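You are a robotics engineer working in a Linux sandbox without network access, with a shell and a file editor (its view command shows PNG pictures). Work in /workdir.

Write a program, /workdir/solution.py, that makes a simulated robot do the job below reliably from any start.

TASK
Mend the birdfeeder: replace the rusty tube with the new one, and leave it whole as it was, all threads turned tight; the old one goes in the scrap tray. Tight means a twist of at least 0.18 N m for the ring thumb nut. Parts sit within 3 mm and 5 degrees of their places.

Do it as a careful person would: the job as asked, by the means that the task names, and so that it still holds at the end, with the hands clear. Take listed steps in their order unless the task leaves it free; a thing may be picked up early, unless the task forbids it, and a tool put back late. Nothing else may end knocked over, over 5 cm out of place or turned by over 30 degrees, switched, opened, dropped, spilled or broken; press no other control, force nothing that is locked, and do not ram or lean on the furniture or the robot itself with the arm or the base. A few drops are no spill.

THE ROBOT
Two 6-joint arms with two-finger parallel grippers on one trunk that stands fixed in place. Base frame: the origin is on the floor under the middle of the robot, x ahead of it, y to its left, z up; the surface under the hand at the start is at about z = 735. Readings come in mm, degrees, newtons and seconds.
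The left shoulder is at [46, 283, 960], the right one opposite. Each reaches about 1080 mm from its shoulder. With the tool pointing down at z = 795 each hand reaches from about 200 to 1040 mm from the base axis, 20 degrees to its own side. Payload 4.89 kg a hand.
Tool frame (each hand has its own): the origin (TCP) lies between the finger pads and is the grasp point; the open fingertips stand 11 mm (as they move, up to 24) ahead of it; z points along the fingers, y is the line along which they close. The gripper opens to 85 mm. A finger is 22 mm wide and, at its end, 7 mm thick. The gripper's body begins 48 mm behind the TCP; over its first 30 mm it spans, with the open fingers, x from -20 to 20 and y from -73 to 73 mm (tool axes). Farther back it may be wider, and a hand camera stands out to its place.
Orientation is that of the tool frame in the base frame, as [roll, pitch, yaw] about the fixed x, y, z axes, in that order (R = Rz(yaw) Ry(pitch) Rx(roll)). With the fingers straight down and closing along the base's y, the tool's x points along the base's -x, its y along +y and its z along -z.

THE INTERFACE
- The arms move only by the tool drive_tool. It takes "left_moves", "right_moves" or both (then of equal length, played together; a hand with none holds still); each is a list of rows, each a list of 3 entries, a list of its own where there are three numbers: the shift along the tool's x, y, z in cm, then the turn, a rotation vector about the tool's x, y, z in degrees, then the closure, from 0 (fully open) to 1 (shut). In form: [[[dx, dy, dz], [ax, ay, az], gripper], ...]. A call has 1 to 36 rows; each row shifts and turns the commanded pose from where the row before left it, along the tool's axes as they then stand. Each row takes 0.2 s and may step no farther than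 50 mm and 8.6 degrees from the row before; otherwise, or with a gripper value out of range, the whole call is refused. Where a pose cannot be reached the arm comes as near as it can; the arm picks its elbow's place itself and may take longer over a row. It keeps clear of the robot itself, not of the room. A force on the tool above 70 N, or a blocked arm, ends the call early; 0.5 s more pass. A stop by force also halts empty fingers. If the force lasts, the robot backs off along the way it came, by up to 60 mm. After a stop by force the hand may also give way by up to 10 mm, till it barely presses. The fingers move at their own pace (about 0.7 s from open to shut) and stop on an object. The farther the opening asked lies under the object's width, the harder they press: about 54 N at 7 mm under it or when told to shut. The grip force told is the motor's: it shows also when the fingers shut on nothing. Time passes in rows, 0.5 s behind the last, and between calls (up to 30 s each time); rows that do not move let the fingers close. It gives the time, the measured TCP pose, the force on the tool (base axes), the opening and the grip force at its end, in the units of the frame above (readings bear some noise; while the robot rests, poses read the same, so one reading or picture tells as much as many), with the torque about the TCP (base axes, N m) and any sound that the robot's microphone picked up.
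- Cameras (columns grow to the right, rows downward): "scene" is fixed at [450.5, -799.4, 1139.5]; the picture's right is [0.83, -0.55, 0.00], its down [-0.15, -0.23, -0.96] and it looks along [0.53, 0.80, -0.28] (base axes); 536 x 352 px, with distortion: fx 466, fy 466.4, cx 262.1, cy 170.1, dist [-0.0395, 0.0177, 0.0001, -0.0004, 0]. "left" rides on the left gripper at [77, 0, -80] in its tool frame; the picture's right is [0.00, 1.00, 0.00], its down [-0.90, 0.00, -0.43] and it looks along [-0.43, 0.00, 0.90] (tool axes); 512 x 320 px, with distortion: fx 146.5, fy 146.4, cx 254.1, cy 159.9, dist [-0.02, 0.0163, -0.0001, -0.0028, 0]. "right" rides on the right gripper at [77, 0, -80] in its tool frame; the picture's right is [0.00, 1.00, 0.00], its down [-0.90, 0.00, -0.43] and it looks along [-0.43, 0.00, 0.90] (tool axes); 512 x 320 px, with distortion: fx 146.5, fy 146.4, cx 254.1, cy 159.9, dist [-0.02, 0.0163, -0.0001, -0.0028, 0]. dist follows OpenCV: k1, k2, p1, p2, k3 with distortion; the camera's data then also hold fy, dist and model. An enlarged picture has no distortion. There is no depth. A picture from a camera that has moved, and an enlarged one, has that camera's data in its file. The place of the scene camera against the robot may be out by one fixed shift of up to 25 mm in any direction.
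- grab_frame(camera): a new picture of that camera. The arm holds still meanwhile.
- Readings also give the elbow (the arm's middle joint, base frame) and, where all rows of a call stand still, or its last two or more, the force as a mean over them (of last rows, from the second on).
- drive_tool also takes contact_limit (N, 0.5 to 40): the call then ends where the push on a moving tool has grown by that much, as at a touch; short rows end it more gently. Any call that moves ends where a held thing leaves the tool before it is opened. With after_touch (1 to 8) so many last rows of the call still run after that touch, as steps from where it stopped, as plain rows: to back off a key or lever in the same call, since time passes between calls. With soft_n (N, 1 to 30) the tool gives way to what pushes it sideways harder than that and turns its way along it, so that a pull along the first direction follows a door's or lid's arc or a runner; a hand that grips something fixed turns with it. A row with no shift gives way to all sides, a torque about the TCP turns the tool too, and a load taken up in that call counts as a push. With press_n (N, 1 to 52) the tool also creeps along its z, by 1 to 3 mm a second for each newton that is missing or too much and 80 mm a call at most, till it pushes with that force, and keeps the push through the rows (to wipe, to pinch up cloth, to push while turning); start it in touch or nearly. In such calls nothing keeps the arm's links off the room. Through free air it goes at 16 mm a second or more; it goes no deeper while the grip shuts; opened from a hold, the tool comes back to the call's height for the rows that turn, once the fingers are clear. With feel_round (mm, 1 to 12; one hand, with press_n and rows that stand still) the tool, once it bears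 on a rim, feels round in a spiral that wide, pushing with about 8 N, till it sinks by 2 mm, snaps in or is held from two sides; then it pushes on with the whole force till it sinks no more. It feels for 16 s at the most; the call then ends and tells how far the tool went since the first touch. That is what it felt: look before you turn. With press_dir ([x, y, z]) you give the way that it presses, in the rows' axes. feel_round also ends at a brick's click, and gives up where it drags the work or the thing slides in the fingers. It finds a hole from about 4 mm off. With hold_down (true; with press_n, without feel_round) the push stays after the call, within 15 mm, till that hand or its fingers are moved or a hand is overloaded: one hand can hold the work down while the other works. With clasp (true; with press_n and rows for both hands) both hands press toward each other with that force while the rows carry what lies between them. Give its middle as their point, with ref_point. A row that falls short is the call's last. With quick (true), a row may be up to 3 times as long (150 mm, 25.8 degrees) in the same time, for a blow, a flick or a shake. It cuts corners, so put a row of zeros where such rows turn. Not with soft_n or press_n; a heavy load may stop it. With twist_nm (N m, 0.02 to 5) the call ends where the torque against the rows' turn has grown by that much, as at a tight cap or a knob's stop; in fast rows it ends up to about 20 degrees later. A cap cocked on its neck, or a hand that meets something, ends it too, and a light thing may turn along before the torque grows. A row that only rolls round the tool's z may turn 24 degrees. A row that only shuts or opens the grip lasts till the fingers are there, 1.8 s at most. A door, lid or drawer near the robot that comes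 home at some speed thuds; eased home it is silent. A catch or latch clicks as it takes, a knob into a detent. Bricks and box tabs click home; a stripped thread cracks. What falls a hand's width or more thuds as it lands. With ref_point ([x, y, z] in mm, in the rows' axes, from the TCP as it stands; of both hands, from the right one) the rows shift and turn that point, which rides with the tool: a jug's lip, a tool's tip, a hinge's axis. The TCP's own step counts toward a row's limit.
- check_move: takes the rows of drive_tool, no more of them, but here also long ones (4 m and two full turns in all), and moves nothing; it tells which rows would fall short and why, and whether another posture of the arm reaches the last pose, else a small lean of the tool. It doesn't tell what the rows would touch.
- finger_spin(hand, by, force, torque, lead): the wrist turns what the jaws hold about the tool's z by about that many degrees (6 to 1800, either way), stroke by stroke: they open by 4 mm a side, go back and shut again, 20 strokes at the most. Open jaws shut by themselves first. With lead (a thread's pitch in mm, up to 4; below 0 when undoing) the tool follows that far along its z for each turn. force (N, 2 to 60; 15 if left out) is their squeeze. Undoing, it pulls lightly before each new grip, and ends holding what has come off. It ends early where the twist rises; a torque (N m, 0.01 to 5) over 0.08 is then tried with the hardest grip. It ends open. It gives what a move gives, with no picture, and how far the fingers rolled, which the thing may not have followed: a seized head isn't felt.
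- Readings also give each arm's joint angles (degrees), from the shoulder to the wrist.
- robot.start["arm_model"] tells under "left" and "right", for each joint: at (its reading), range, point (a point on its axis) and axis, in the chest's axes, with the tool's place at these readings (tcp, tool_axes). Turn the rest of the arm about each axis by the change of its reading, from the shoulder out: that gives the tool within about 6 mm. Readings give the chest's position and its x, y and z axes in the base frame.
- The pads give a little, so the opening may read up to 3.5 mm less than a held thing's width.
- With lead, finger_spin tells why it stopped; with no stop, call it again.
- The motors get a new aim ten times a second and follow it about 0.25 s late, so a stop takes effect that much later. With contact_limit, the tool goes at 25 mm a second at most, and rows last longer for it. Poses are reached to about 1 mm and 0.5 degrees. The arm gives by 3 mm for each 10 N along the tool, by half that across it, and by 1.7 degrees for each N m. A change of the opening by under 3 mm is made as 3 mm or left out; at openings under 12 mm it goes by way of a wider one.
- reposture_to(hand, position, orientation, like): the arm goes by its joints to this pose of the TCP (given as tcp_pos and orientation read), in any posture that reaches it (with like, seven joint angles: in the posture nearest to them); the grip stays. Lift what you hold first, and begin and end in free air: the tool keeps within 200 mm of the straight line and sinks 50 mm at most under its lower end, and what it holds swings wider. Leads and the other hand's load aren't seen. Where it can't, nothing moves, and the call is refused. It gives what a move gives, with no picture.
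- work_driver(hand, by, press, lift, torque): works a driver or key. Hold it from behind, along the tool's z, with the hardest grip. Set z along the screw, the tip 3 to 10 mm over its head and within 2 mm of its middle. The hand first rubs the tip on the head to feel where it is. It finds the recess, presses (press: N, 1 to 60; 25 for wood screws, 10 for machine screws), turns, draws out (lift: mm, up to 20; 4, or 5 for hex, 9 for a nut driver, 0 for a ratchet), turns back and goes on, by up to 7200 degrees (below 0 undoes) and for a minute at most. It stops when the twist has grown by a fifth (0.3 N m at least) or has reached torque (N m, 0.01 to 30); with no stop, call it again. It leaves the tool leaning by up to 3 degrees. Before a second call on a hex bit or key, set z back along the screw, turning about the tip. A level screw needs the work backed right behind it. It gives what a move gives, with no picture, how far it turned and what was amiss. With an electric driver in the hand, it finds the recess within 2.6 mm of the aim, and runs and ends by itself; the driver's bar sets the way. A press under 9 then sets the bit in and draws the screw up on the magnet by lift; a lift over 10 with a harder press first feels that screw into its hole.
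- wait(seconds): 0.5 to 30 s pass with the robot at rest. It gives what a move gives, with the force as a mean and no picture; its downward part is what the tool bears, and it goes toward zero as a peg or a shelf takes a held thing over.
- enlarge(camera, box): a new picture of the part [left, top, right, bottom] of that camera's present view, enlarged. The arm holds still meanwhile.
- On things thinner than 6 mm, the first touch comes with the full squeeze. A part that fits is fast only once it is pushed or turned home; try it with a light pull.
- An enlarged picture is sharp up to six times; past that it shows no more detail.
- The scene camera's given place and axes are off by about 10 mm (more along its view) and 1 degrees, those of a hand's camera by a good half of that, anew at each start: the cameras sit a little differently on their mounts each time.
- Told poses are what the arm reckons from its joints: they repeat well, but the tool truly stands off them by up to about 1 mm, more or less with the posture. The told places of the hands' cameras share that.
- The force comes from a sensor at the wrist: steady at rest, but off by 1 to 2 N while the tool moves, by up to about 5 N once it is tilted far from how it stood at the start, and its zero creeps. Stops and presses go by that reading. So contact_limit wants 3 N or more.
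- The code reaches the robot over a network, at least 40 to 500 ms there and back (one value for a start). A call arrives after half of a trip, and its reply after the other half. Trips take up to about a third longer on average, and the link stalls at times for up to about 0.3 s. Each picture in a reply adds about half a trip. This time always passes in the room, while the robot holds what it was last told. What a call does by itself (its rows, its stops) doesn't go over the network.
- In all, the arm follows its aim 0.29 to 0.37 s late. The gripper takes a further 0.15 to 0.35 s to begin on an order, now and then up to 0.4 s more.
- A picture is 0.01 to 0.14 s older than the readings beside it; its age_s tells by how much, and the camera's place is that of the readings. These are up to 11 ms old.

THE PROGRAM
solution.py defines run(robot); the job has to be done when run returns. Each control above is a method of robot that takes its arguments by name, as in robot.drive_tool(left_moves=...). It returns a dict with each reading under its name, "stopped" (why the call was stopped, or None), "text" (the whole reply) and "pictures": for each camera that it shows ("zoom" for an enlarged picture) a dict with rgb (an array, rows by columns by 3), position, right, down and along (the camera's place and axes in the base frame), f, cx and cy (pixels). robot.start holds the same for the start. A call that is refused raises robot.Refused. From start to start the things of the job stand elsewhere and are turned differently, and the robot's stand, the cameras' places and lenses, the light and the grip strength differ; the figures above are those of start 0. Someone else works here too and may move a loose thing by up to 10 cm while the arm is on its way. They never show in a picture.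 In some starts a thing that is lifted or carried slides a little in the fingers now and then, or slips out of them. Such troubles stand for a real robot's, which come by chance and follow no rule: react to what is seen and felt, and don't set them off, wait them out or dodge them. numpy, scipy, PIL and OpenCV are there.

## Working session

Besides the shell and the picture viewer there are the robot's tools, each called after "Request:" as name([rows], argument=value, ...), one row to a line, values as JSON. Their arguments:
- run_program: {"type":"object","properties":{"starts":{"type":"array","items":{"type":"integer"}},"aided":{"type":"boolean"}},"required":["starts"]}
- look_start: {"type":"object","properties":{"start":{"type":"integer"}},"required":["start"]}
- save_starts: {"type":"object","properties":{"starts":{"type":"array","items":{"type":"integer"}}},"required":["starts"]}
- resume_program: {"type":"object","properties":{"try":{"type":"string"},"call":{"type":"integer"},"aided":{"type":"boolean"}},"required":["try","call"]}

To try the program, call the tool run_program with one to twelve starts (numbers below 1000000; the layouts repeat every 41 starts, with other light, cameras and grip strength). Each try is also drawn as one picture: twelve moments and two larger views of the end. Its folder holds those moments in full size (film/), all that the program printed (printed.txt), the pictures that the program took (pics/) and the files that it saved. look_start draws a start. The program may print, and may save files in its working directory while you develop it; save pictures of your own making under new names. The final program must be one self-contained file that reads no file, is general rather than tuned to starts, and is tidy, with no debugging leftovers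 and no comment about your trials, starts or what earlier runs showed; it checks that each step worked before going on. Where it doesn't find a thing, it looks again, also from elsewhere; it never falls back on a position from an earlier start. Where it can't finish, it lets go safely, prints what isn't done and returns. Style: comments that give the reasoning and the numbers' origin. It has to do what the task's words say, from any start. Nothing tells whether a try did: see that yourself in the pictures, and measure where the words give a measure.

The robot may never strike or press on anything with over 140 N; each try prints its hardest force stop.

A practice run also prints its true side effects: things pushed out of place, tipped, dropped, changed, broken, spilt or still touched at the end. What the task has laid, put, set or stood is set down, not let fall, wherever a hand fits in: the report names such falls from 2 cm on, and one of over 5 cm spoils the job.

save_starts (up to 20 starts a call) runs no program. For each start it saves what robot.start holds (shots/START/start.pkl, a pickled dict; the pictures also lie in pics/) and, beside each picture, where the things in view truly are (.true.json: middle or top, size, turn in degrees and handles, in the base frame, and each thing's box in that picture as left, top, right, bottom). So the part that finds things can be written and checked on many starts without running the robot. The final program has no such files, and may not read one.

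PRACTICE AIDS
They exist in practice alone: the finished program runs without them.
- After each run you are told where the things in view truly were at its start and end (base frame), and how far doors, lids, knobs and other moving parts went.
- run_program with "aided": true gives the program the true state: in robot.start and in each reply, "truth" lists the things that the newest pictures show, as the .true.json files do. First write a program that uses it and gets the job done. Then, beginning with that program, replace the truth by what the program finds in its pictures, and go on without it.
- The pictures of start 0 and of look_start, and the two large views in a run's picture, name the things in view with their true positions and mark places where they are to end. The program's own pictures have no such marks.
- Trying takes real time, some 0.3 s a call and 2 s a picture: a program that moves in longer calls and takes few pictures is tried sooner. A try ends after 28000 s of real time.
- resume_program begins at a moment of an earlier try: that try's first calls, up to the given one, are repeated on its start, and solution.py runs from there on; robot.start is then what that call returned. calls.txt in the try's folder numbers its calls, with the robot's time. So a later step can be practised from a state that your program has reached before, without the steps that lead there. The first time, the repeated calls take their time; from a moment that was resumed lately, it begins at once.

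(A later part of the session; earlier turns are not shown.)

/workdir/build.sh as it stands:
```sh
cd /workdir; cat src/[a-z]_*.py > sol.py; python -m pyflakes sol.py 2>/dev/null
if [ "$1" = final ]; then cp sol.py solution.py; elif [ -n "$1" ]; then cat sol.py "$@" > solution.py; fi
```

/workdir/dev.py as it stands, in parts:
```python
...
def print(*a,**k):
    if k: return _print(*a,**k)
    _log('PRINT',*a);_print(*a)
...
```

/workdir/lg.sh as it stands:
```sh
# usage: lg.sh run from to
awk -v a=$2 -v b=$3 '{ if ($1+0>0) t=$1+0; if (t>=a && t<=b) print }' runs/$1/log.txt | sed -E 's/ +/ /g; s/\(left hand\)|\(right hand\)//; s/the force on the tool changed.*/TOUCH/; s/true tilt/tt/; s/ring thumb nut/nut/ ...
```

Request:
run_program(starts=[1003,1117,1229,1342,1458,1571,1686,1790,1905,2014,2127,2238])

```text
start 1003: the program ran to its end; ended at 660 s after 409 calls; force stops 0; side effects: none; picture: runs/032_start1003/film.png
truly, at the start (base frame, mm): new tube middle [691.0, 310.0, 771.0], turned 20.0 degrees; feeder roof middle [700.0, 100.0, 844.0], turned -90.0 degrees; spacer bead middle [700.0, 100.0, 866.0], turned -90.0 degrees; ring thumb nut middle [700.0, 100.0, 893.0], turned -90.0 degrees; rusty tube middle [700.0, 100.0, 782.0], turned -90.0 degrees; scrap top [725.0, -190.0, 739.0], turned -90.0 degrees; scrap tray middle [725.0, -190.0, 752.0], turned -90.0 degrees
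truly, at the end (base frame, mm): new tube middle [699.0, 100.0, 782.0], turned -1.0 degrees; feeder roof middle [699.0, 100.0, 844.0], turned -90.0 degrees; spacer bead middle [699.0, 100.0, 866.0], turned -90.0 degrees; ring thumb nut middle [699.0, 100.0, 893.0], turned -129.0 degrees; rusty tube middle [725.0, -190.0, 775.0], turned -110.0 degrees; scrap top [725.0, -190.0, 739.0], turned -90.0 degrees
Done: the feeder is whole with its new tube, and the rusty one is in the tray.

start 1117: the program ran to its end; ended at 631 s after 415 calls; force stops 0; side effects: none; picture: runs/032_start1117/film.png
truly, at the start (base frame, mm): new tube middle [730.0, 125.0, 771.0], turned 136.0 degrees; brass collar middle [800.0, -50.0, 820.0], turned -90.0 degrees; feeder roof middle [800.0, -50.0, 844.0], turned -90.0 degrees; spacer bead middle [800.0, -50.0, 866.0], turned -90.0 degrees; ring thumb nut middle [800.0, -50.0, 893.0], turned -90.0 degrees; rusty tube middle [800.0, -50.0, 782.0], turned -90.0 degrees; scrap top [825.0, -340.0, 739.0], turned -90.0 degrees
truly, at the end (base frame, mm): new tube middle [800.0, -50.0, 782.0], turned 114.0 degrees; feeder roof middle [799.0, -50.0, 844.0], turned -85.0 degrees; spacer bead middle [799.0, -50.0, 866.0], turned -90.0 degrees; ring thumb nut middle [799.0, -51.0, 893.0], turned -90.0 degrees; rusty tube middle [824.0, -341.0, 775.0], turned -110.0 degrees; scrap top [825.0, -340.0, 739.0], turned -90.0 degrees
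Trying again: the new tube slipped from the fingers.
Done: the feeder is whole with its new tube, and the rusty one is in the tray.

start 1229: the program ran to its end; ended at 601 s after 393 calls; force stops 0; side effects: none; picture: runs/032_start1229/film.png
truly, at the start (base frame, mm): new tube middle [900.0, 285.0, 771.0], turned -84.0 degrees; feeder roof middle [850.0, 100.0, 844.0], turned -90.0 degrees; spacer bead middle [850.0, 100.0, 866.0], turned -90.0 degrees; ring thumb nut middle [850.0, 100.0, 893.0], turned -90.0 degrees; rusty tube middle [850.0, 100.0, 782.0], turned -90.0 degrees; scrap top [875.0, -190.0, 739.0], turned -90.0 degrees; scrap tray middle [875.0, -190.0, 752.0], turned -90.0 degrees
truly, at the end (base frame, mm): new tube middle [849.0, 99.0, 782.0], turned -88.0 degrees; feeder roof middle [849.0, 99.0, 844.0], turned -92.0 degrees; ring thumb nut middle [849.0, 99.0, 893.0], turned -121.0 degrees; rusty tube middle [875.0, -191.0, 775.0], turned -110.0 degrees; scrap top [875.0, -190.0, 739.0], turned -90.0 degrees
Done: the feeder is whole with its new tube, and the rusty one is in the tray.

start 1342: the program ran to its end; ended at 637 s after 406 calls; force stops 1, the hardest at 73 N; side effects: none; picture: runs/032_start1342/film.png
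truly, at the start (base frame, mm): new tube middle [689.0, 251.0, 771.0], turned 106.0 degrees; feeder roof middle [750.0, 0.0, 844.0], turned -90.0 degrees; spacer bead middle [750.0, 0.0, 866.0], turned -90.0 degrees; ring thumb nut middle [750.0, 0.0, 893.0], turned -90.0 degrees; rusty tube middle [750.0, 0.0, 782.0], turned -90.0 degrees; scrap top [775.0, -290.0, 739.0], turned -90.0 degrees; birdfeeder dish middle [750.0, 0.0, 809.0], turned -90.0 degrees; scrap tray middle [775.0, -290.0, 752.0], turned -90.0 degrees
truly, at the end (base frame, mm): new tube middle [750.0, 0.0, 782.0], turned 85.0 degrees; feeder roof middle [749.0, 0.0, 844.0], turned -107.0 degrees; spacer bead middle [750.0, 0.0, 866.0], turned -101.0 degrees; ring thumb nut middle [750.0, 0.0, 893.0], turned -129.0 degrees; rusty tube middle [775.0, -291.0, 775.0], turned -110.0 degrees; scrap top [775.0, -290.0, 739.0], turned -90.0 degrees
Done: the feeder is whole with its new tube, and the rusty one is in the tray.

start 1458: the program ran to its end; ended at 711 s after 451 calls; force stops 0; side effects: none; picture: runs/032_start1458/film.png
truly, at the start (base frame, mm): new tube middle [787.0, 278.0, 771.0], turned -106.0 degrees; feeder roof middle [800.0, 150.0, 844.0], turned -90.0 degrees; spacer bead middle [800.0, 150.0, 866.0], turned -90.0 degrees; ring thumb nut middle [800.0, 150.0, 893.0], turned -90.0 degrees; rusty tube middle [800.0, 150.0, 782.0], turned -90.0 degrees; scrap top [825.0, -140.0, 739.0], turned -90.0 degrees
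truly, at the end (base frame, mm): new tube middle [800.0, 150.0, 782.0], turned -115.0 degrees; feeder roof middle [800.0, 150.0, 844.0], turned -95.0 degrees; spacer bead middle [800.0, 150.0, 866.0], turned -89.0 degrees; ring thumb nut middle [799.0, 150.0, 893.0], turned -118.0 degrees; rusty tube middle [824.0, -140.0, 775.0], turned -100.0 degrees; scrap top [825.0, -140.0, 739.0], turned -90.0 degrees
Trying again: the ring thumb nut slipped from the fingers.
Trying again: the brass collar is not where it was.
Done: the feeder is whole with its new tube, and the rusty one is in the tray.

start 1571: the program ran to its end; ended at 596 s after 407 calls; force stops 0; side effects: none; picture: runs/032_start1571/film.png
truly, at the start (base frame, mm): new tube middle [764.0, 407.0, 771.0], turned 67.0 degrees; feeder roof middle [750.0, 150.0, 844.0], turned -90.0 degrees; spacer bead middle [750.0, 150.0, 866.0], turned -90.0 degrees; ring thumb nut middle [750.0, 150.0, 893.0], turned -90.0 degrees; rusty tube middle [750.0, 150.0, 782.0], turned -90.0 degrees; scrap top [775.0, -140.0, 739.0], turned -90.0 degrees; scrap tray middle [775.0, -140.0, 752.0], turned -90.0 degrees
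truly, at the end (base frame, mm): new tube middle [750.0, 150.0, 782.0], turned 37.0 degrees; feeder roof middle [751.0, 150.0, 844.0], turned -90.0 degrees; spacer bead middle [750.0, 150.0, 866.0], turned -123.0 degrees; ring thumb nut middle [750.0, 150.0, 893.0], turned -119.0 degrees; rusty tube middle [774.0, -140.0, 775.0], turned -103.0 degrees; scrap top [775.0, -140.0, 739.0], turned -90.0 degrees
Trying again: the spacer bead slipped from the fingers.
Done: the feeder is whole with its new tube, and the rusty one is in the tray.

start 1686: the program ran to its end; ended at 675 s after 447 calls; force stops 0; side effects: none; picture: runs/032_start1686/film.png
truly, at the start (base frame, mm): new tube middle [727.0, 285.0, 771.0], turned -156.0 degrees; feeder roof middle [800.0, 150.0, 844.0], turned -90.0 degrees; spacer bead middle [800.0, 150.0, 866.0], turned -90.0 degrees; ring thumb nut middle [800.0, 150.0, 893.0], turned -90.0 degrees; rusty tube middle [800.0, 150.0, 782.0], turned -90.0 degrees; scrap top [825.0, -140.0, 739.0], turned -90.0 degrees; scrap tray middle [825.0, -140.0, 752.0], turned -90.0 degrees
truly, at the end (base frame, mm): new tube middle [800.0, 150.0, 782.0], turned -166.0 degrees; feeder roof middle [800.0, 150.0, 844.0], turned -91.0 degrees; spacer bead middle [799.0, 150.0, 866.0], turned -88.0 degrees; ring thumb nut middle [800.0, 150.0, 893.0], turned -119.0 degrees; rusty tube middle [825.0, -139.0, 775.0], turned -109.0 degrees; scrap top [825.0, -140.0, 739.0], turned -90.0 degrees
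Trying again: the rusty tube slipped from the fingers.
Trying again: the spacer bead is not where it was.
Done: the feeder is whole with its new tube, and the rusty one is in the tray.

start 1790: the program ran to its end; ended at 721 s after 402 calls; force stops 0; side effects: none; picture: runs/032_start1790/film.png
truly, at the start (base frame, mm): new tube middle [812.0, 223.0, 771.0], turned 29.0 degrees; feeder roof middle [850.0, 0.0, 844.0], turned -90.0 degrees; spacer bead middle [850.0, 0.0, 866.0], turned -90.0 degrees; ring thumb nut middle [850.0, 0.0, 893.0], turned -90.0 degrees; rusty tube middle [850.0, 0.0, 782.0], turned -90.0 degrees; scrap top [875.0, -290.0, 739.0], turned -90.0 degrees
truly, at the end (base frame, mm): new tube middle [850.0, 1.0, 782.0], turned 19.0 degrees; feeder roof middle [850.0, 0.0, 844.0], turned -100.0 degrees; spacer bead middle [850.0, 0.0, 866.0], turned -103.0 degrees; ring thumb nut middle [850.0, 0.0, 893.0], turned -130.0 degrees; rusty tube middle [875.0, -291.0, 775.0], turned -109.0 degrees; scrap top [875.0, -290.0, 739.0], turned -90.0 degrees
Done: the feeder is whole with its new tube, and the rusty one is in the tray.

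start 1905: the program ran to its end; ended at 575 s after 401 calls; force stops 0; side effects: none; picture: runs/032_start1905/film.png
truly, at the start (base frame, mm): new tube middle [691.0, 310.0, 771.0], turned 20.0 degrees; feeder roof middle [700.0, 100.0, 844.0], turned -90.0 degrees; spacer bead middle [700.0, 100.0, 866.0], turned -90.0 degrees; ring thumb nut middle [700.0, 100.0, 893.0], turned -90.0 degrees; rusty tube middle [700.0, 100.0, 782.0], turned -90.0 degrees; scrap top [725.0, -190.0, 739.0], turned -90.0 degrees; scrap tray middle [725.0, -190.0, 752.0], turned -90.0 degrees; birdfeeder dish middle [700.0, 100.0, 809.0], turned -90.0 degrees
truly, at the end (base frame, mm): new tube middle [699.0, 100.0, 782.0], turned 0.0 degrees; feeder roof middle [700.0, 100.0, 844.0], turned -90.0 degrees; spacer bead middle [700.0, 100.0, 866.0], turned -90.0 degrees; ring thumb nut middle [700.0, 100.0, 893.0], turned -129.0 degrees; rusty tube middle [724.0, -190.0, 775.0], turned -110.0 degrees; scrap top [725.0, -190.0, 739.0], turned -90.0 degrees
Done: the feeder is whole with its new tube, and the rusty one is in the tray.

start 2014: the program ran to its end; ended at 594 s after 414 calls; force stops 0; side effects: none; picture: runs/032_start2014/film.png
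truly, at the start (base frame, mm): new tube middle [727.0, 285.0, 771.0], turned -156.0 degrees; feeder roof middle [800.0, 150.0, 844.0], turned -90.0 degrees; spacer bead middle [800.0, 150.0, 866.0], turned -90.0 degrees; ring thumb nut middle [800.0, 150.0, 893.0], turned -90.0 degrees; rusty tube middle [800.0, 150.0, 782.0], turned -90.0 degrees; scrap top [825.0, -140.0, 739.0], turned -90.0 degrees; scrap tray middle [825.0, -140.0, 752.0], turned -90.0 degrees; birdfeeder dish middle [800.0, 150.0, 809.0], turned -90.0 degrees
truly, at the end (base frame, mm): new tube middle [800.0, 150.0, 782.0], turned -166.0 degrees; feeder roof middle [800.0, 150.0, 844.0], turned -90.0 degrees; spacer bead middle [800.0, 150.0, 866.0], turned -62.0 degrees; ring thumb nut middle [800.0, 150.0, 893.0], turned -118.0 degrees; rusty tube middle [824.0, -140.0, 775.0], turned -100.0 degrees; scrap top [825.0, -140.0, 739.0], turned -90.0 degrees
Trying again: the spacer bead is not where it was.
Done: the feeder is whole with its new tube, and the rusty one is in the tray.

start 2127: the program ran to its end; ended at 749 s after 406 calls; force stops 0; side effects: none; picture: runs/032_start2127/film.png
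truly, at the start (base frame, mm): new tube middle [780.0, 103.0, 771.0], turned -155.0 degrees; brass collar middle [850.0, -50.0, 820.0], turned -90.0 degrees; feeder roof middle [850.0, -50.0, 844.0], turned -90.0 degrees; spacer bead middle [850.0, -50.0, 866.0], turned -90.0 degrees; ring thumb nut middle [850.0, -50.0, 893.0], turned -90.0 degrees; rusty tube middle [850.0, -50.0, 782.0], turned -90.0 degrees; scrap top [875.0, -340.0, 739.0], turned -90.0 degrees
truly, at the end (base frame, mm): new tube middle [850.0, -50.0, 782.0], turned -169.0 degrees; brass collar middle [850.0, -50.0, 820.0], turned -89.0 degrees; feeder roof middle [850.0, -50.0, 844.0], turned -93.0 degrees; spacer bead middle [850.0, -50.0, 866.0], turned -90.0 degrees; ring thumb nut middle [850.0, -50.0, 893.0], turned -90.0 degrees; rusty tube middle [875.0, -340.0, 775.0], turned -110.0 degrees; scrap top [875.0, -340.0, 739.0], turned -90.0 degrees
Trying again: the roof slipped from the fingers.
Done: the feeder is whole with its new tube, and the rusty one is in the tray.

start 2238: the program ran to its end; ended at 701 s after 405 calls; force stops 0; side effects: none; picture: runs/032_start2238/film.png
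truly, at the start (base frame, mm): new tube middle [737.0, 194.0, 771.0], turned 156.0 degrees; feeder roof middle [750.0, 50.0, 844.0], turned -90.0 degrees; spacer bead middle [750.0, 50.0, 866.0], turned -90.0 degrees; ring thumb nut middle [750.0, 50.0, 893.0], turned -90.0 degrees; rusty tube middle [750.0, 50.0, 782.0], turned -90.0 degrees; scrap top [775.0, -240.0, 739.0], turned -90.0 degrees; birdfeeder dish middle [750.0, 50.0, 809.0], turned -90.0 degrees
truly, at the end (base frame, mm): new tube middle [750.0, 50.0, 782.0], turned 150.0 degrees; feeder roof middle [750.0, 50.0, 844.0], turned -91.0 degrees; spacer bead middle [751.0, 50.0, 866.0], turned -92.0 degrees; ring thumb nut middle [750.0, 50.0, 893.0], turned -130.0 degrees; rusty tube middle [775.0, -239.0, 775.0], turned -111.0 degrees; scrap top [775.0, -240.0, 739.0], turned -90.0 degrees
Trying again: the ring thumb nut slipped from the fingers.
Done: the feeder is whole with its new tube, and the rusty one is in the tray.
```

```bash
cd /workdir && ls runs/032_start1342; cat runs/032_start1342/printed.txt; awk '{print $NF}' runs/032_start1342/calls.txt | sort | uniq -c; grep -v -E "s (drive_tool|enlarge)$" runs/032_start1342/calls.txt | head
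```

```text
calls.txt
film
film.png
pics
printed.txt
solution.py
Done: the feeder is whole with its new tube, and the rusty one is in the tray.
    304 drive_tool
    102 enlarge
```

View /workdir/runs/032_start1342/film.png

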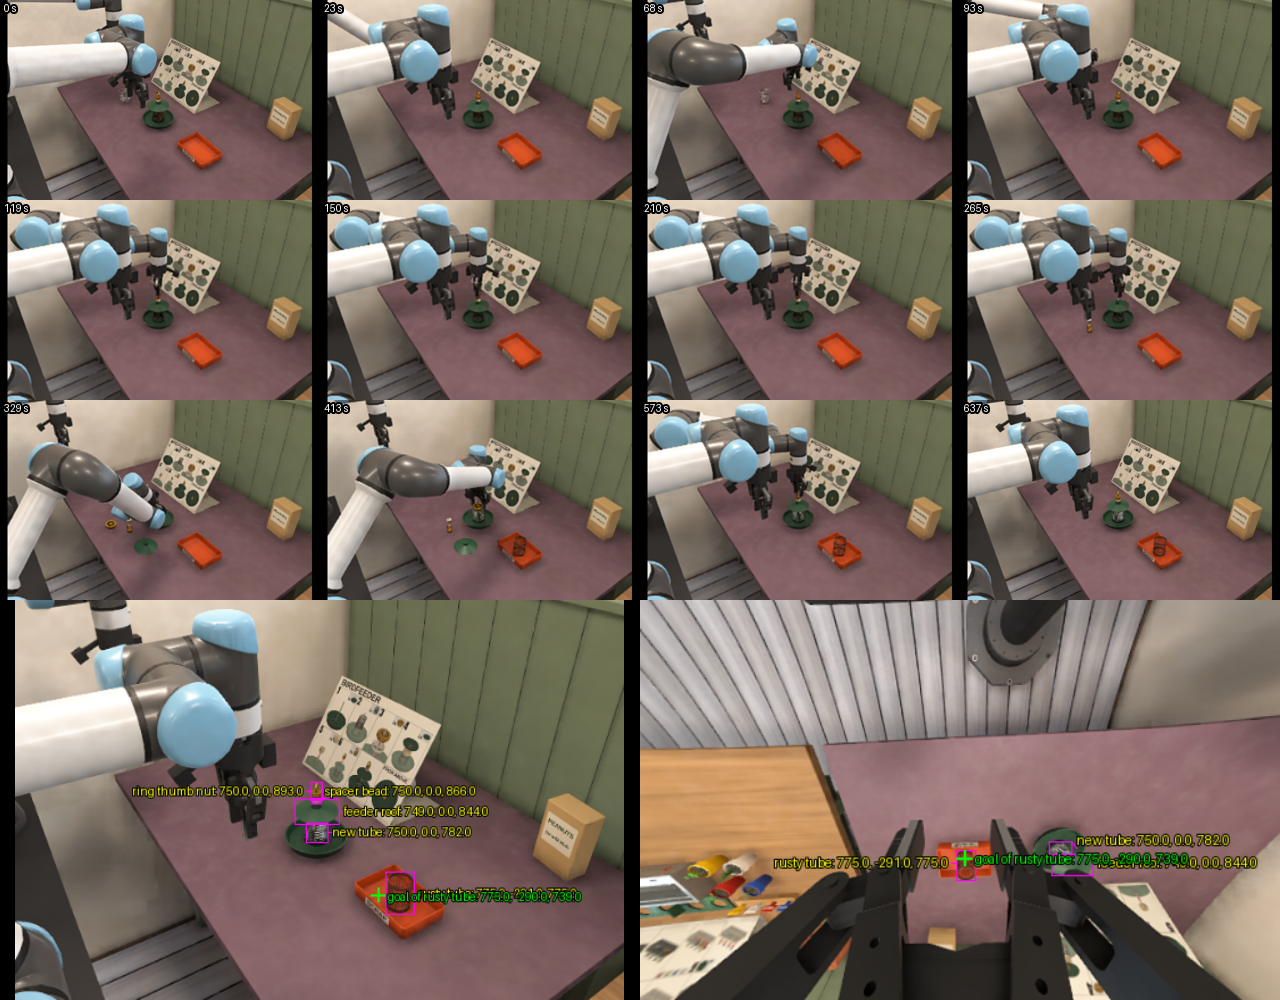

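```bash
cd /workdir && sh build.sh dev.py && sed -n 1,90p runs/032_start1342/calls.txt | awk '{printf "%s:%s:%s ", $1,$2,substr($4,1,1)}'
```

```text
1:2.4:d 2:2.6:e 3:4.4:d 4:4.6:e 5:6.4:d 6:6.6:e 7:9.1:d 8:9.2:e 9:12.5:d 10:15.5:d 11:15.7:e 12:18.2:d 13:18.4:e 14:20.3:d 15:23.1:d 16:23.3:e 17:26.8:d 18:26.9:e 19:29.8:d 20:30.0:e 21:38.1:d 22:40.2:d 23:40.4:e 24:43.3:d 25:43.5:e 26:46.9:d 27:47.1:e 28:50.4:d 29:53.2:d 30:53.4:e 31:56.8:d 32:57.0:e 33:59.9:d 34:60.0:e 35:68.1:d 36:70.2:d 37:70.4:e 38:73.2:d 39:73.4:e 40:76.8:d 41:77.0:e 42:80.4:d 43:83.4:d 44:83.5:e 45:86.6:d 46:86.7:e 47:89.8:d 48:90.0:e 49:93.0:d 50:93.2:e 51:95.5:d 52:95.6:e 53:100.1:d 54:100.2:e 55:100.5:e 56:104.8:d 57:105.0:e 58:105.2:e 59:106.4:d 60:106.5:e 61:106.8:e 62:107.9:d 63:109.8:d 64:111.4:d 65:113.0:d 66:114.5:d 67:116.1:d 68:117.7:d 69:119.3:d 70:120.8:d 71:122.4:d 72:125.0:d 73:125.1:e 74:126.3:d 75:127.2:d 76:128.8:d 77:130.3:d 78:131.9:d 79:133.5:d 80:135.1:d 81:136.4:d 82:138.8:d 83:139.0:e 84:140.1:d 85:141.8:d 86:143.4:d 87:145.0:d 88:146.6:d 89:148.2:d 90:149.7:d 
```

Request:
run_program(starts=[1342], aided=true)

```text
start 1342: the program ran to its end; ended at 761 s after 460 calls; force stops 0; side effects: none; picture: runs/033_start1342/film.png
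truly, at the start (base frame, mm): new tube middle [689.0, 251.0, 771.0], turned 106.0 degrees; feeder roof middle [750.0, 0.0, 844.0], turned -90.0 degrees; spacer bead middle [750.0, 0.0, 866.0], turned -90.0 degrees; ring thumb nut middle [750.0, 0.0, 893.0], turned -90.0 degrees; rusty tube middle [750.0, 0.0, 782.0], turned -90.0 degrees; scrap top [775.0, -290.0, 739.0], turned -90.0 degrees; birdfeeder dish middle [750.0, 0.0, 809.0], turned -90.0 degrees; scrap tray middle [775.0, -290.0, 752.0], turned -90.0 degrees
truly, at the end (base frame, mm): new tube middle [750.0, 0.0, 782.0], turned 86.0 degrees; feeder roof middle [750.0, 0.0, 844.0], turned -102.0 degrees; spacer bead middle [749.0, 1.0, 866.0], turned -103.0 degrees; ring thumb nut middle [750.0, 0.0, 893.0], turned -130.0 degrees; rusty tube middle [774.0, -290.0, 775.0], turned -110.0 degrees; scrap top [775.0, -290.0, 739.0], turned -90.0 degrees
Trying again: the ring thumb nut is not where it was.
Trying again: the ring thumb nut does not go on the rod.
Done: the feeder is whole with its new tube, and the rusty one is in the tray.
```

```bash
cd /workdir && awk '{d=$2-p;p=$2; if ($4=="enlarge") printf "E "; else printf "%s:%.1f ", $1,d} END{print ""}' runs/032_start1342/calls.txt | fold -w 220; echo; echo; awk '{d=$2-p;p=$2; if ($4=="enlarge") printf "E "; else printf "%s:%.1f ", $1,d} END{print ""}' runs/032_start1905/calls.txt | fold -w 220
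```

```text
1:2.4 E 3:1.8 E 5:1.8 E 7:2.5 E 9:3.3 10:3.0 E 12:2.5 E 14:1.9 15:2.8 E 17:3.5 E 19:2.9 E 21:8.1 22:2.1 E 24:2.9 E 26:3.4 E 28:3.3 29:2.8 E 31:3.4 E 33:2.9 E 35:8.1 36:2.1 E 38:2.8 E 40:3.4 E 42:3.4 43:3.0 E 45:3.1 E 47:
3.1 E 49:3.0 E 51:2.3 E 53:4.5 E E 56:4.3 E E 59:1.2 E E 62:1.1 63:1.9 64:1.6 65:1.6 66:1.5 67:1.6 68:1.6 69:1.6 70:1.5 71:1.6 72:2.6 E 74:1.2 75:0.9 76:1.6 77:1.5 78:1.6 79:1.6 80:1.6 81:1.3 82:2.4 E 84:1.1 85:1.7 86:1.
6 87:1.6 88:1.6 89:1.6 90:1.5 91:2.4 E 93:1.1 94:1.0 95:0.9 96:1.8 97:1.6 98:1.6 99:1.6 100:1.6 101:1.6 102:2.6 E 104:1.1 105:1.0 106:1.8 107:1.5 108:1.6 109:1.6 110:1.4 111:1.5 112:2.4 E 114:1.1 115:1.8 116:1.6 117:1.5 
118:1.7 119:1.7 120:1.5 121:2.4 E 123:1.1 124:1.7 125:1.6 126:1.6 127:1.5 128:1.5 129:1.5 130:2.4 E 132:1.1 133:1.0 134:1.7 135:1.6 136:1.6 137:1.6 138:1.9 139:0.9 140:5.9 141:1.3 E 143:1.4 144:4.9 145:1.6 146:1.4 E 148:
1.7 149:1.8 E 151:1.1 E 153:1.0 154:1.8 155:1.6 156:1.3 157:2.2 158:1.3 E 160:1.4 161:5.2 162:1.3 163:1.5 E 165:1.8 166:2.6 E 168:1.9 E 170:1.1 171:0.9 172:1.0 173:1.9 174:2.2 175:1.8 176:2.3 177:1.4 E 179:1.5 180:5.1 18
1:1.5 182:1.5 E 184:1.7 185:2.0 E 187:1.2 E 189:1.1 190:1.4 191:2.2 192:1.9 193:2.6 194:1.4 E 196:1.6 197:4.9 198:1.3 199:1.4 E 201:1.5 202:2.8 203:3.7 E 205:1.2 E 207:1.1 208:1.0 209:2.5 210:2.2 211:2.8 212:2.6 E 214:1.
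4 215:1.4 E 217:1.3 218:5.1 219:1.6 220:1.4 E 222:1.6 223:3.8 E 225:1.7 E 227:1.2 228:0.9 229:1.0 230:2.6 E 232:2.4 233:3.0 234:2.4 E E 237:1.8 238:6.0 E E 241:1.9 242:0.9 243:3.0 244:1.5 245:1.4 E E 248:1.7 249:2.2 E 25
1:1.8 E 253:1.1 254:1.4 E 256:2.3 257:2.9 258:2.3 E E 261:1.1 262:6.8 263:1.4 264:1.3 E E 267:1.8 268:1.9 E 270:1.7 E 272:1.1 273:1.8 E 275:1.7 276:2.9 277:2.2 E E 280:1.1 281:4.4 282:4.0 283:1.3 284:1.4 E E 287:1.9 E 28
9:1.7 E 291:1.1 292:1.6 E 294:2.3 295:3.0 296:1.8 E E 299:1.1 300:1.0 301:4.4 302:1.6 303:1.4 E E 306:3.8 307:4.1 E 309:1.8 E 311:1.1 312:2.8 E 314:2.1 315:2.9 316:4.1 E E 319:1.2 320:2.3 321:2.8 322:2.7 323:2.8 324:2.8 
325:2.7 326:1.5 327:1.8 328:2.4 E 330:1.1 331:1.5 332:1.6 333:1.5 334:1.6 335:1.6 336:2.4 E 338:1.1 339:1.0 340:1.1 341:1.7 342:1.7 343:1.5 344:1.6 345:1.4 346:2.3 E 348:1.1 349:1.6 350:1.5 351:1.6 352:1.5 353:2.0 354:2.
4 E 356:1.1 357:1.5 358:1.6 359:1.6 360:1.6 361:1.5 362:2.4 E 364:1.1 365:1.6 366:1.5 367:1.6 368:1.6 369:1.6 370:2.4 E 372:1.1 373:1.2 374:1.6 375:3.4 376:2.9 377:3.0 378:1.6 379:2.4 E 381:1.3 382:1.0 383:1.0 384:1.7 38
5:3.4 386:3.5 387:1.6 388:1.2 E 390:1.2 391:1.7 392:5.8 393:1.5 394:1.2 E 396:1.1 397:1.6 398:1.5 399:1.7 400:1.4 E E 403:5.1 404:2.2 E 406:2.3 


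1:1.5 E 3:2.1 E 5:1.9 E 7:2.5 E 9:3.2 10:2.9 E 12:2.4 E 14:2.3 E 16:3.3 E 18:2.7 E 20:8.0 21:2.0 E 23:2.7 E 25:3.3 E 27:3.3 28:2.3 E 30:3.3 E 32:2.7 E 34:8.0 35:2.0 E 37:2.7 E 39:3.3 E 41:2.0 E 43:2.9 E 45:2.9 E 47:3.1 E
 49:2.2 E 51:16.7 E 53:3.0 E 55:3.0 E 57:2.1 E 59:3.0 E E 62:3.4 E E 65:1.0 E E 68:1.0 69:1.9 70:1.6 71:1.5 72:1.5 73:1.5 74:1.5 75:1.4 76:1.4 77:1.4 78:2.3 E 80:0.9 81:1.5 82:1.5 83:1.5 84:1.4 85:1.6 86:1.4 87:2.3 E 89:
0.9 90:1.5 91:1.5 92:1.5 93:1.5 94:1.2 95:1.3 96:2.3 E 98:1.0 99:1.5 100:1.5 101:1.4 102:1.5 103:1.4 104:1.3 105:2.3 E 107:1.0 108:1.5 109:1.4 110:1.5 111:1.5 112:1.3 113:1.3 114:2.4 E 116:1.0 117:1.7 118:2.3 119:1.5 120
:1.5 121:1.3 122:2.1 123:2.3 E 125:1.0 126:0.9 127:1.6 128:1.5 129:1.5 130:1.5 131:1.3 132:1.5 133:2.4 E 135:1.0 136:0.9 137:1.7 138:1.4 139:1.5 140:1.5 141:1.7 142:0.8 143:5.6 144:1.3 E 146:1.3 147:4.8 148:1.2 149:1.3 E
 151:1.5 152:1.7 E 154:1.0 E 156:1.0 157:0.8 158:0.9 159:1.5 160:1.9 161:1.3 162:2.1 163:1.3 E 165:1.5 166:4.9 167:1.4 168:1.3 E 170:1.6 171:1.8 E 173:1.0 E 175:1.0 176:1.7 177:1.9 178:1.6 179:2.4 180:1.2 E 182:1.4 183:4
.9 184:1.5 185:1.2 E 187:1.5 188:1.9 E 190:1.1 E 192:0.9 193:1.3 194:2.1 195:1.9 196:2.5 197:1.3 E 199:1.4 200:4.9 201:1.3 202:1.3 E 204:1.4 205:2.1 E 207:1.1 E 209:1.0 210:0.9 211:2.5 212:1.9 213:2.6 214:2.5 E 216:1.2 2
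17:1.2 E 219:1.2 220:5.0 221:1.3 222:1.3 E 224:1.4 225:3.5 E 227:1.6 E 229:1.1 230:2.5 E 232:2.6 233:2.9 234:1.9 E E 237:1.7 238:5.9 E E 241:1.7 242:2.7 243:1.3 244:1.2 E E 247:1.5 248:2.2 E 250:1.6 E 252:0.9 253:1.3 E 2
55:2.1 256:2.9 257:2.1 E E 260:1.0 261:6.6 262:1.3 263:1.3 E E 266:1.6 267:1.9 E 269:1.5 E 271:1.0 272:1.7 E 274:1.5 275:2.9 276:1.9 E E 279:1.0 280:5.4 281:1.3 282:1.3 E E 285:2.0 E 287:1.6 E 289:0.9 290:1.7 E 292:1.9 2
93:2.9 294:1.7 E E 297:1.0 298:4.4 299:1.2 300:1.3 E E 303:1.8 E 305:1.5 E 307:0.9 308:1.9 E 310:1.6 311:2.9 312:3.5 E E 315:1.0 316:2.1 317:1.9 318:1.5 319:1.6 320:1.4 321:1.4 322:1.3 323:2.3 E 325:1.0 326:1.7 327:1.9 3
28:1.4 329:1.5 330:1.5 331:2.3 E 333:1.0 334:1.5 335:1.4 336:1.5 337:1.5 338:1.5 339:2.2 E 341:1.0 342:1.4 343:1.5 344:1.5 345:1.5 346:1.4 347:2.3 E 349:0.9 350:1.5 351:1.5 352:1.5 353:1.5 354:1.6 355:2.3 E 357:0.9 358:1
.5 359:1.9 360:1.4 361:1.5 362:1.3 363:2.3 E 365:1.0 366:1.7 367:3.2 368:2.9 369:2.9 370:1.5 371:2.2 E 373:1.0 374:0.8 375:0.9 376:1.5 377:4.2 378:3.6 379:1.4 380:2.4 381:1.1 E 383:1.0 384:0.9 385:0.9 386:1.6 387:2.3 388
:1.5 389:1.1 E 391:1.0 392:1.5 393:1.4 394:1.4 395:1.3 E E 398:4.4 399:2.1 E 401:2.0 
```

```bash
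cd /workdir && grep -n -B42 -A30 "does not go on" runs/033_start1342/log.txt | sed -E 's/ +/ /g; s/\(left hand\)|\(right hand\)//; s/the force on the tool changed.*/TOUCH/; s/ring thumb nut/nut/' | cut -c1-200
```

```text
298- 471.9 r open<release<seat n1 [750.3 0.3 884.9] [ 179.9 0.5 -159.8] F [-0.8 0.3 0.9] Mz 0.02 w 43.2 0.0 j 1.6 
299- 473.3 r move<withdraw<put_on n3 [750.1 0.3 929.8] [ 179.9 0.5 -159.8] F [-0.4 0.3 0.3] Mz -0.01 w 43.2 0.0 j 1.6 
300- FIT v84+0 see_dish<check_seat<put_on dish [749.9 -0.3 735. ] tilt 0.0 yaw 0 match 0.61 err [-0.1 -0.3] true tilt 0 yaw -90.0 #85
301- FIT v85+0 check_seat<put_on<step spacer bead [749.9 -0.2 860.2] tilt 0.0 yaw -10 match 1.00 err [-0.1 -0.2 1.2] true tilt 0 yaw -101.0 #86
302- 477.7 r travel<retire<use n14 [ 418.7 -298.2 1121.5] [179.8 -0.1 177.5] F [-0.1 0.1 0.4] Mz -0.01 w 43.2 0.0 j 0.4 
303- 480.9 l travel<take<step n12 [584.9 5.8 915.1] [179.8 -0.3 150.7] F [ 0. -0.4 0.6] Mz 0.0 w 40.3 0.0 j -2.5 
304- FIT v86+0 see<moved<take nut [586.2 6.3 735. ] tilt 0.0 yaw 151 match 0.96 err [0.2 0.3 0.1] true tilt 0 yaw 150.0 #87
305- 482.7 l move<take<step n4 [586.1 5.7 807.6] [-179.6 0. 151.3] F [ 0.3 -0.3 0.2] Mz 0.01 w 40.3 0.0 j -2.2 
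306- FIT v87+0 see<moved<take nut [586.2 6.3 735. ] tilt 0.0 yaw 151 match 0.00 err [-55.8 60.3 0.1] true tilt 0 yaw 151.0 #88
307-PRINT Trying again: the nut is not where it was.
308- 484.4 l move<withdraw<let_go n3 [586.5 5.7 853.2] [-179.6 0.1 151.3] F [ 0.1 -0.2 0.1] Mz -0.02 w 40.3 0.0 j -2.2 
309- 485.6 l move<rise<travel n2 [586.3 6. 915.8] [-179.6 0.1 151.3] F [-0.2 0. -0.3] Mz -0.03 w 40.3 0.1 j -2.2 
310- 487.1 l travel<hover<scan n4 [ 585.9 6.1 1046. ] [179.9 0.1 153.4] F [0.5 0.2 0.1] Mz -0.02 w 40.3 0.1 j 0.1 
311- 490.2 l travel<retire<use n10 [ 419.6 299.1 1120.3] [-179.9 0. -177.7] F [ 0.6 0. -0.3] Mz -0.01 w 40.3 0.0 j 0.1 
312- 493.1 r travel<hover<examine n11 [ 505.2 40.9 1043. ] [-175.5 29.3 154.3] F [-0.6 0.6 0.4] Mz -0.02 w 43.2 0.1 j 69.8 
313- 496.4 r travel<hover<examine n11 [ 471.6 -115. 1045.3] [ 179.6 32. -158.8] F [0. 1.3 1.3] Mz -0.1 w 43.2 0.1 j 0.0 
314- 499.6 r travel<hover<examine n11 [ 634.6 -194.8 1045.1] [ 169.9 24.9 -114. ] F [-0.5 0.3 1.6] Mz -0.02 w 43.2 0.1 j -70.1 
315- 505.0 r travel<hover<examine n22 [ 638.4 -49.8 1044.8] [179.8 -0.2 -18.7] F [-0.7 0. 0.8] Mz 0.01 w 43.2 0.1 j -139.8 
316- FIT v89+3 examine<find<recover nut [642.2 -53.3 735. ] tilt 0.0 yaw -29 match 0.89 err [0.2 0.7 0.1] true tilt 0 yaw 151.0 #89
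317- 511.2 r travel<retire<use n25 [ 420.4 -300.7 1119.3] [179.9 0.1 178. ] F [-0.1 0.7 0.4] Mz 0.01 w 43.2 0.1 j -0.5 
318- 515.0 l travel<take<step n14 [642. -53.4 915.7] [179.8 0. 151. ] F [ 0. 0.3 -0.1] Mz -0.01 w 40.3 0.0 j -0.2 
319- FIT v93+0 see<moved<take nut [642. -52.9 735. ] tilt 0.0 yaw -28 match 0.94 err [-0. 1.1 0.1] true tilt 0 yaw 151.0 #90
320- 516.9 l move<take<step n4 [642. -52.8 807.6] [179.9 -0.1 151.5] F [-0.1 -0.1 0.4] Mz 0.0 w 40.3 0.1 j 0.3 
321- FIT v94+0 see<moved<take nut [641.9 -52.9 735. ] tilt 0.0 yaw -30 match 0.99 err [-0.1 1.1 0.1] true tilt 0 yaw 151.0 #91
322- 518.1 l move<settle<take n1 [642. -52.7 807.6] [179.9 -0.1 150.5] F [ 0.4 -0.1 0.7] Mz 0.01 w 40.3 0.0 j -0.7 
323- 520.1 l probe<take<step n6 [641.7 -52.7 777.7] [179.9 -0.1 150. ] F [ 0. -0.2 0.1] Mz 0.01 w 40.3 0.1 j -1.2 
324- FIT v95+0 see<moved<take nut [641.9 -53. 735. ] tilt 0.0 yaw -30 match 0.99 err [-0.1 1. 0.1] true tilt 0 yaw 151.0 #92
325- 522.0 l close<take<step n1 [641.8 -52.7 777.9] [179.9 -0.1 150. ] F [-0.1 -0.1 0.1] Mz 0.0 w 6.0 48.5 j -1.2 
326- 525.1 l move<rise<take n11 [641.7 -52.8 936.5] [179.9 -0.1 150. ] F [ 0.2 0.4 -1.2] Mz -0.02 w 6.0 48.6 j -1.2 
327- 528.9 l travel<put_on<step n15 [749.9 0.3 936. ] [ 180. -0.3 -100. ] F [ 0.2 -0.1 -0.2] Mz -0.01 w 6.0 49.0 j 101.7 
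328- FIT v96+0 see_dish<centre<put_on dish [749.6 0.1 735. ] tilt 0.0 yaw 0 match 0.60 err [-0.4 0.1] true tilt 0 yaw -90.0 #93
329- FIT v97+0 see_load<centre<put_on nut [749.5 1.2 892.4] tilt 0.2 yaw 80 match 0.96 err [-0.5 0.3 -0.5] true tilt 0 yaw -100.0 #94
330- FIT v97+0 see_load<centre<put_on nut [749.4 -0.3 896.2] tilt 5.1 yaw 80 match 0.99 err [-0.9 -3. 3.3] true tilt 0 yaw -100.0 #95
331- 530.7 l move<settle<centre n1 [750.7 -0.6 936.9] [ 180. -0.3 -100.1] F [-0.1 -0.1 -0.5] Mz -0.02 w 6.0 49.1 j 101.6 
332- 532.9 l probe<lower<put_on n10 [750.1 -1. 924. ] [ 179.9 -0.3 -100.1] F [ 0.2 -0.2 -1.1] Mz -0.02 w 6.0 48.8 j 101.6 row 8 : TOUCH
333- 535.7 l twist<screw_on<put_on n10 [749.1 -0.7 925.8] [ 179.8 -0.1 -152.4] F [ 0.6 2.1 -0.7] Mz -0.01 w 6.0 48.7 j 49.5 
334- 538.5 l twist<screw_on<put_on n10 [748.7 0.3 925.8] [179.6 -0.3 155.5] F [ 0.8 0.1 -0.4] Mz -0.02 w 6.0 48.6 j -2.6 
335- 541.3 l twist<screw_on<put_on n10 [749.1 1.7 925.6] [179.5 -0.1 103. ] F [ 4.5 -2.1 -0.5] Mz -0.01 w 6.0 48.7 j -55.2 
336- 544.0 l twist<screw_on<put_on n10 [750.4 1.4 925.3] [179.8 -0.6 50.3] F [ 0.3 -0.6 -0.7] Mz -0.01 w 6.0 48.6 j -107.9 
337- 546.8 l twist<screw_on<put_on n10 [751.4 0.6 925.5] [179.7 -0.1 -2.1] F [-1.5 -2.2 -0.9] Mz -0.01 w 6.0 48.8 j -160.4 
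338- 548.6 l probe<threaded<screw_on n5 [751.8 1. 930.6] [180. -0.1 -1.8] F [ 0. -0.1 -1. ] Mz -0.02 w 6.0 48.6 j -160.2 
339- 549.5 l move<rise<put_on n1 [751.9 0.9 940.7] [179.9 -0.2 -1.8] F [ 0.5 -0.1 -0.8] Mz -0.03 w 6.0 49.4 j -160.2 
340:PRINT Trying again: the nut does not go on the rod.
341- 555.1 l travel<set_down<park n23 [584.4 6.6 936.3] [179.7 0. 149.8] F [ 0.7 -0.1 -0.7] Mz -0.02 w 6.0 49.1 j -3.5 
342- 556.5 l move<set_down<park n3 [584.6 6.6 857.5] [179.7 0. 149.7] F [ 0.3 -0.2 -0.5] Mz 0.01 w 6.0 48.4 j -3.6 
343- FIT v98+0 see_load<set_down<park nut [586.6 6.2 812.8] tilt 0.3 yaw -30 match 0.97 err [ 0.5 0.1 -2.1] true tilt 1 yaw 150.0 #96
344- FIT v98+0 see_load<set_down<park nut [584.3 7.2 818.8] tilt 8.3 yaw -30 match 0.97 err [-4.3 2.6 3.7] true tilt 1 yaw 150.0 #97
345- 558.1 l move<set_down<park n1 [584.9 6.6 859.6] [179.7 0. 150.2] F [ 0.2 -0.2 -0.9] Mz -0.01 w 6.0 49.1 j -3.1 
346- 563.2 l probe<set_down<park n24 [584.6 7.1 778.1] [-179.8 0. 150.2] F [ 0. -0.3 0.6] Mz 0.02 w 6.0 48.7 j -3.3 row 22 : TOUCH
347- 564.8 l open<release<set_down n1 [584.6 7.1 778.1] [-179.8 0. 150.2] F [ 0. -0.2 0.1] Mz 0.01 w 40.1 0.0 j -3.3 
348- 566.2 l move<withdraw<set_down n3 [584.2 7.3 823.1] [-179.8 0. 150.2] F [0.1 0.1 0.1] Mz -0.02 w 40.1 0.1 j -3.3 
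349- FIT v99+0 see<set_down<park nut [585.6 6.9 735. ] tilt 0.0 yaw -31 match 1.00 err [-0.4 0.9 0.1] true tilt 0 yaw 150.0 #98
350- 567.8 l move<withdraw<let_go n3 [584.2 7.4 868.5] [-179.8 0. 150.2] F [ 0.2 0.1 -0.2] Mz -0.03 w 40.1 0.0 j -3.3 
351- 569.0 l move<rise<travel n2 [584.1 7.5 915.9] [-179.8 0. 150.2] F [ 0.5 -0.1 -0.3] Mz -0.03 w 40.1 0.1 j -3.3 
352- 570.6 l travel<hover<scan n4 [ 584.7 6.8 1044.9] [179.6 0. 153.3] F [ 0.4 -0.2 -0.4] Mz -0.02 w 40.1 0.1 j 0.0 
353- 573.8 l travel<hover<examine n11 [ 592.8 149.4 1044.9] [-169.5 24.8 109.2] F [ 0.4 0.4 -0.5] Mz 0.05 w 40.1 0.2 j -70.4 
354- 577.2 l travel<hover<examine n12 [ 423.1 86.7 1044.2] [-179.8 32.1 153.2] F [ 1.8 -0.1 -1.3] Mz -0.05 w 40.1 0.0 j -0.2 
355- 580.6 l travel<hover<examine n11 [ 430.5 -66.6 1044.7] [ 176.9 30.4 -160.4] F [ 1.2 0. -0.2] Mz -0.03 w 40.1 0.0 j 69.8 
356- 586.1 l travel<hover<examine n22 [ 582.1 6.4 1044.9] [180. -0.2 -66.9] F [ 0.3 -0.4 -0.2] Mz -0.01 w 40.1 0.1 j 139.8 
357- FIT v101+3 examine<find<recover nut [585.9 6.6 735. ] tilt 0.0 yaw -30 match 0.82 err [-0.1 0.6 0.1] true tilt 0 yaw 150.0 #99
358- FIT v101+3 fit_fallen<examine<find nut [585.7 6.8 736. ] tilt 0.2 yaw 150 match 0.87 err [-0.3 0.7 1.1] true tilt 0 yaw 150.0 #100
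359- FIT v101+3 fit_fallen<examine<find nut [586.7 4.2 764.3] tilt 171.7 yaw -172 match 0.44 err [ -0.2 1. -10.6] true tilt 0 yaw 150.0 #101
360- FIT v101+3 fit_fallen<examine<find nut [585.7 6.8 736. ] tilt 0.3 yaw 150 match 0.87 err [-0.3 0.7 1.1] true tilt 0 yaw 150.0 #102
361- FIT v101+3 fit_fallen<examine<find nut [585.6 6. 758.5] tilt 175.1 yaw 119 match 0.44 err [ 0.9 1.1 -16.5] true tilt 0 yaw 150.0 #103
362- FIT v101+3 fit_fallen<examine<find nut [585.7 6.8 736. ] tilt 0.3 yaw -30 match 0.87 err [-0.3 0.7 1.1] true tilt 0 yaw 150.0 #104
363- FIT v101+3 fit_fallen<examine<find nut [585.9 5.4 761.2] tilt 176.1 yaw 63 match 0.45 err [ 0.8 0.5 -13.8] true tilt 0 yaw 150.0 #105
364- FIT v101+3 fit_fallen<examine<find nut [585.7 6.8 736. ] tilt 0.3 yaw -30 match 0.88 err [-0.3 0.7 1.1] true tilt 0 yaw 150.0 #106
365- FIT v101+3 fit_fallen<examine<find nut [585.9 6.5 758.1] tilt 178.7 yaw 15 match 0.43 err [ -0.3 0.1 -17. ] true tilt 0 yaw 150.0 #107
366- FIT v101+3 fit_fallen<examine<find nut [585.4 7.2 755.1] tilt 174.6 yaw -173 match 0.42 err [ -0.4 -0.7 -19.9] true tilt 0 yaw 150.0 #108
367- FIT v101+3 fit_fallen<examine<find nut [585.7 6.8 736. ] tilt 0.3 yaw 150 match 0.87 err [-0.3 0.7 1.1] true tilt 0 yaw 150.0 #109
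368- 599.2 l travel<take<step n21 [586. 6.1 917.2] [179.7 -0.5 150.1] F [0.5 0.1 0.2] Mz 0.0 w 40.1 0.1 j -3.2 
369- FIT v105+0 see<moved<take nut [585.4 6.9 735.1] tilt 0.3 yaw -29 match 0.93 err [-0.6 0.8 0.2] true tilt 0 yaw 150.0 #110
370- 601.1 l move<take<step n4 [585.8 6.9 808.5] [179.8 -0.1 150.7] F [ 0.3 -0.2 0.3] Mz 0.0 w 40.1 0.1 j -2.7 
```

```bash
cd /workdir && cat > solution.py <<'E'
def run(robot):
    print(robot.start["text"][:1500])
E
```

```text
(no output)
```

Request:
resume_program(try="032_start1342", call=282)

```text
start 1342: the program ran to its end; ended at 442 s after 0 calls; force stops 1, the hardest at 73 N; side effects: nf roof is still touched; picture: runs/034_start1342/film.png
truly, at the start (base frame, mm): new tube middle [689.0, 251.0, 771.0], turned 106.0 degrees; feeder roof middle [750.0, 0.0, 844.0], turned -90.0 degrees; spacer bead middle [750.0, 0.0, 866.0], turned -90.0 degrees; ring thumb nut middle [750.0, 0.0, 893.0], turned -90.0 degrees; rusty tube middle [750.0, 0.0, 782.0], turned -90.0 degrees; scrap top [775.0, -290.0, 739.0], turned -90.0 degrees; birdfeeder dish middle [750.0, 0.0, 809.0], turned -90.0 degrees; scrap tray middle [775.0, -290.0, 752.0], turned -90.0 degrees
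truly, at the end (base frame, mm): new tube middle [750.0, 0.0, 782.0], turned 86.0 degrees; feeder roof middle [750.0, 0.0, 845.0], turned -106.0 degrees; spacer bead middle [623.0, 77.0, 742.0], turned -90.0 degrees; ring thumb nut middle [587.0, 6.0, 755.0], turned 150.0 degrees; rusty tube middle [775.0, -291.0, 775.0], turned -110.0 degrees; scrap top [775.0, -290.0, 739.0], turned -90.0 degrees; birdfeeder dish middle [750.0, 0.0, 809.0], turned -90.0 degrees; scrap tray middle [775.0, -290.0, 752.0], turned -90.0 degrees; leaflet middle [1032.0, 152.0, 868.0], turned -89.0 degrees
time_s: 441.6
left_tcp_pos: [421.9, 300.9, 1120.4]
left_orientation: [180.0, -0.5, -177.9]
left_wrist_force: [0.3, -0.1, 0.3]
left_mean force: [0.27, -0.18, 0.32]
left_moment: [0.02, 0.03, -0.01]
left_width: 76.3
left_gripper_force: 0.1
left_joint angles: [-2.3, -18.3, 0.0, 108.3, 89.6, 90.0, -0.2]
left_elbow: [-73.1, 407.9, 1363.8]
right_tcp_pos: [749.3, -0.6, 869.8]
right_orientation: [179.9, 0.2, -160.0]
right_wrist_force: [-0.5, 0.5, 0.7]
right_mean force: [-1.21, -0.35, 4.83]
right_moment: [-0.05, 0.02, 0.02]
right_width: 22.8
right_gripper_force: 50.0
right_joint angles: [21.7, 49.4, 0.0, 59.1, 108.8, 90.0, 1.8]
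right_elbow: [356.8, -294.0, 1236.1]
right joints allow a turn about the tool's z of: [170.0, -170.0]
the right tool went since the first touch: [-0.7, -0.9, -16.5]
chest position: [0.1, 0.0, 960.1]
chest axes: [[1.0, 0.0, 0.0], [0.0, 1.0, 0.0], [0.0, 0.0, 1.0]]
stops so far: 1, the hardest at 73 N
stopped in row 1 (right hand): it sank and bears again, or is held from two sides; the commanded pose is now the measured one
```

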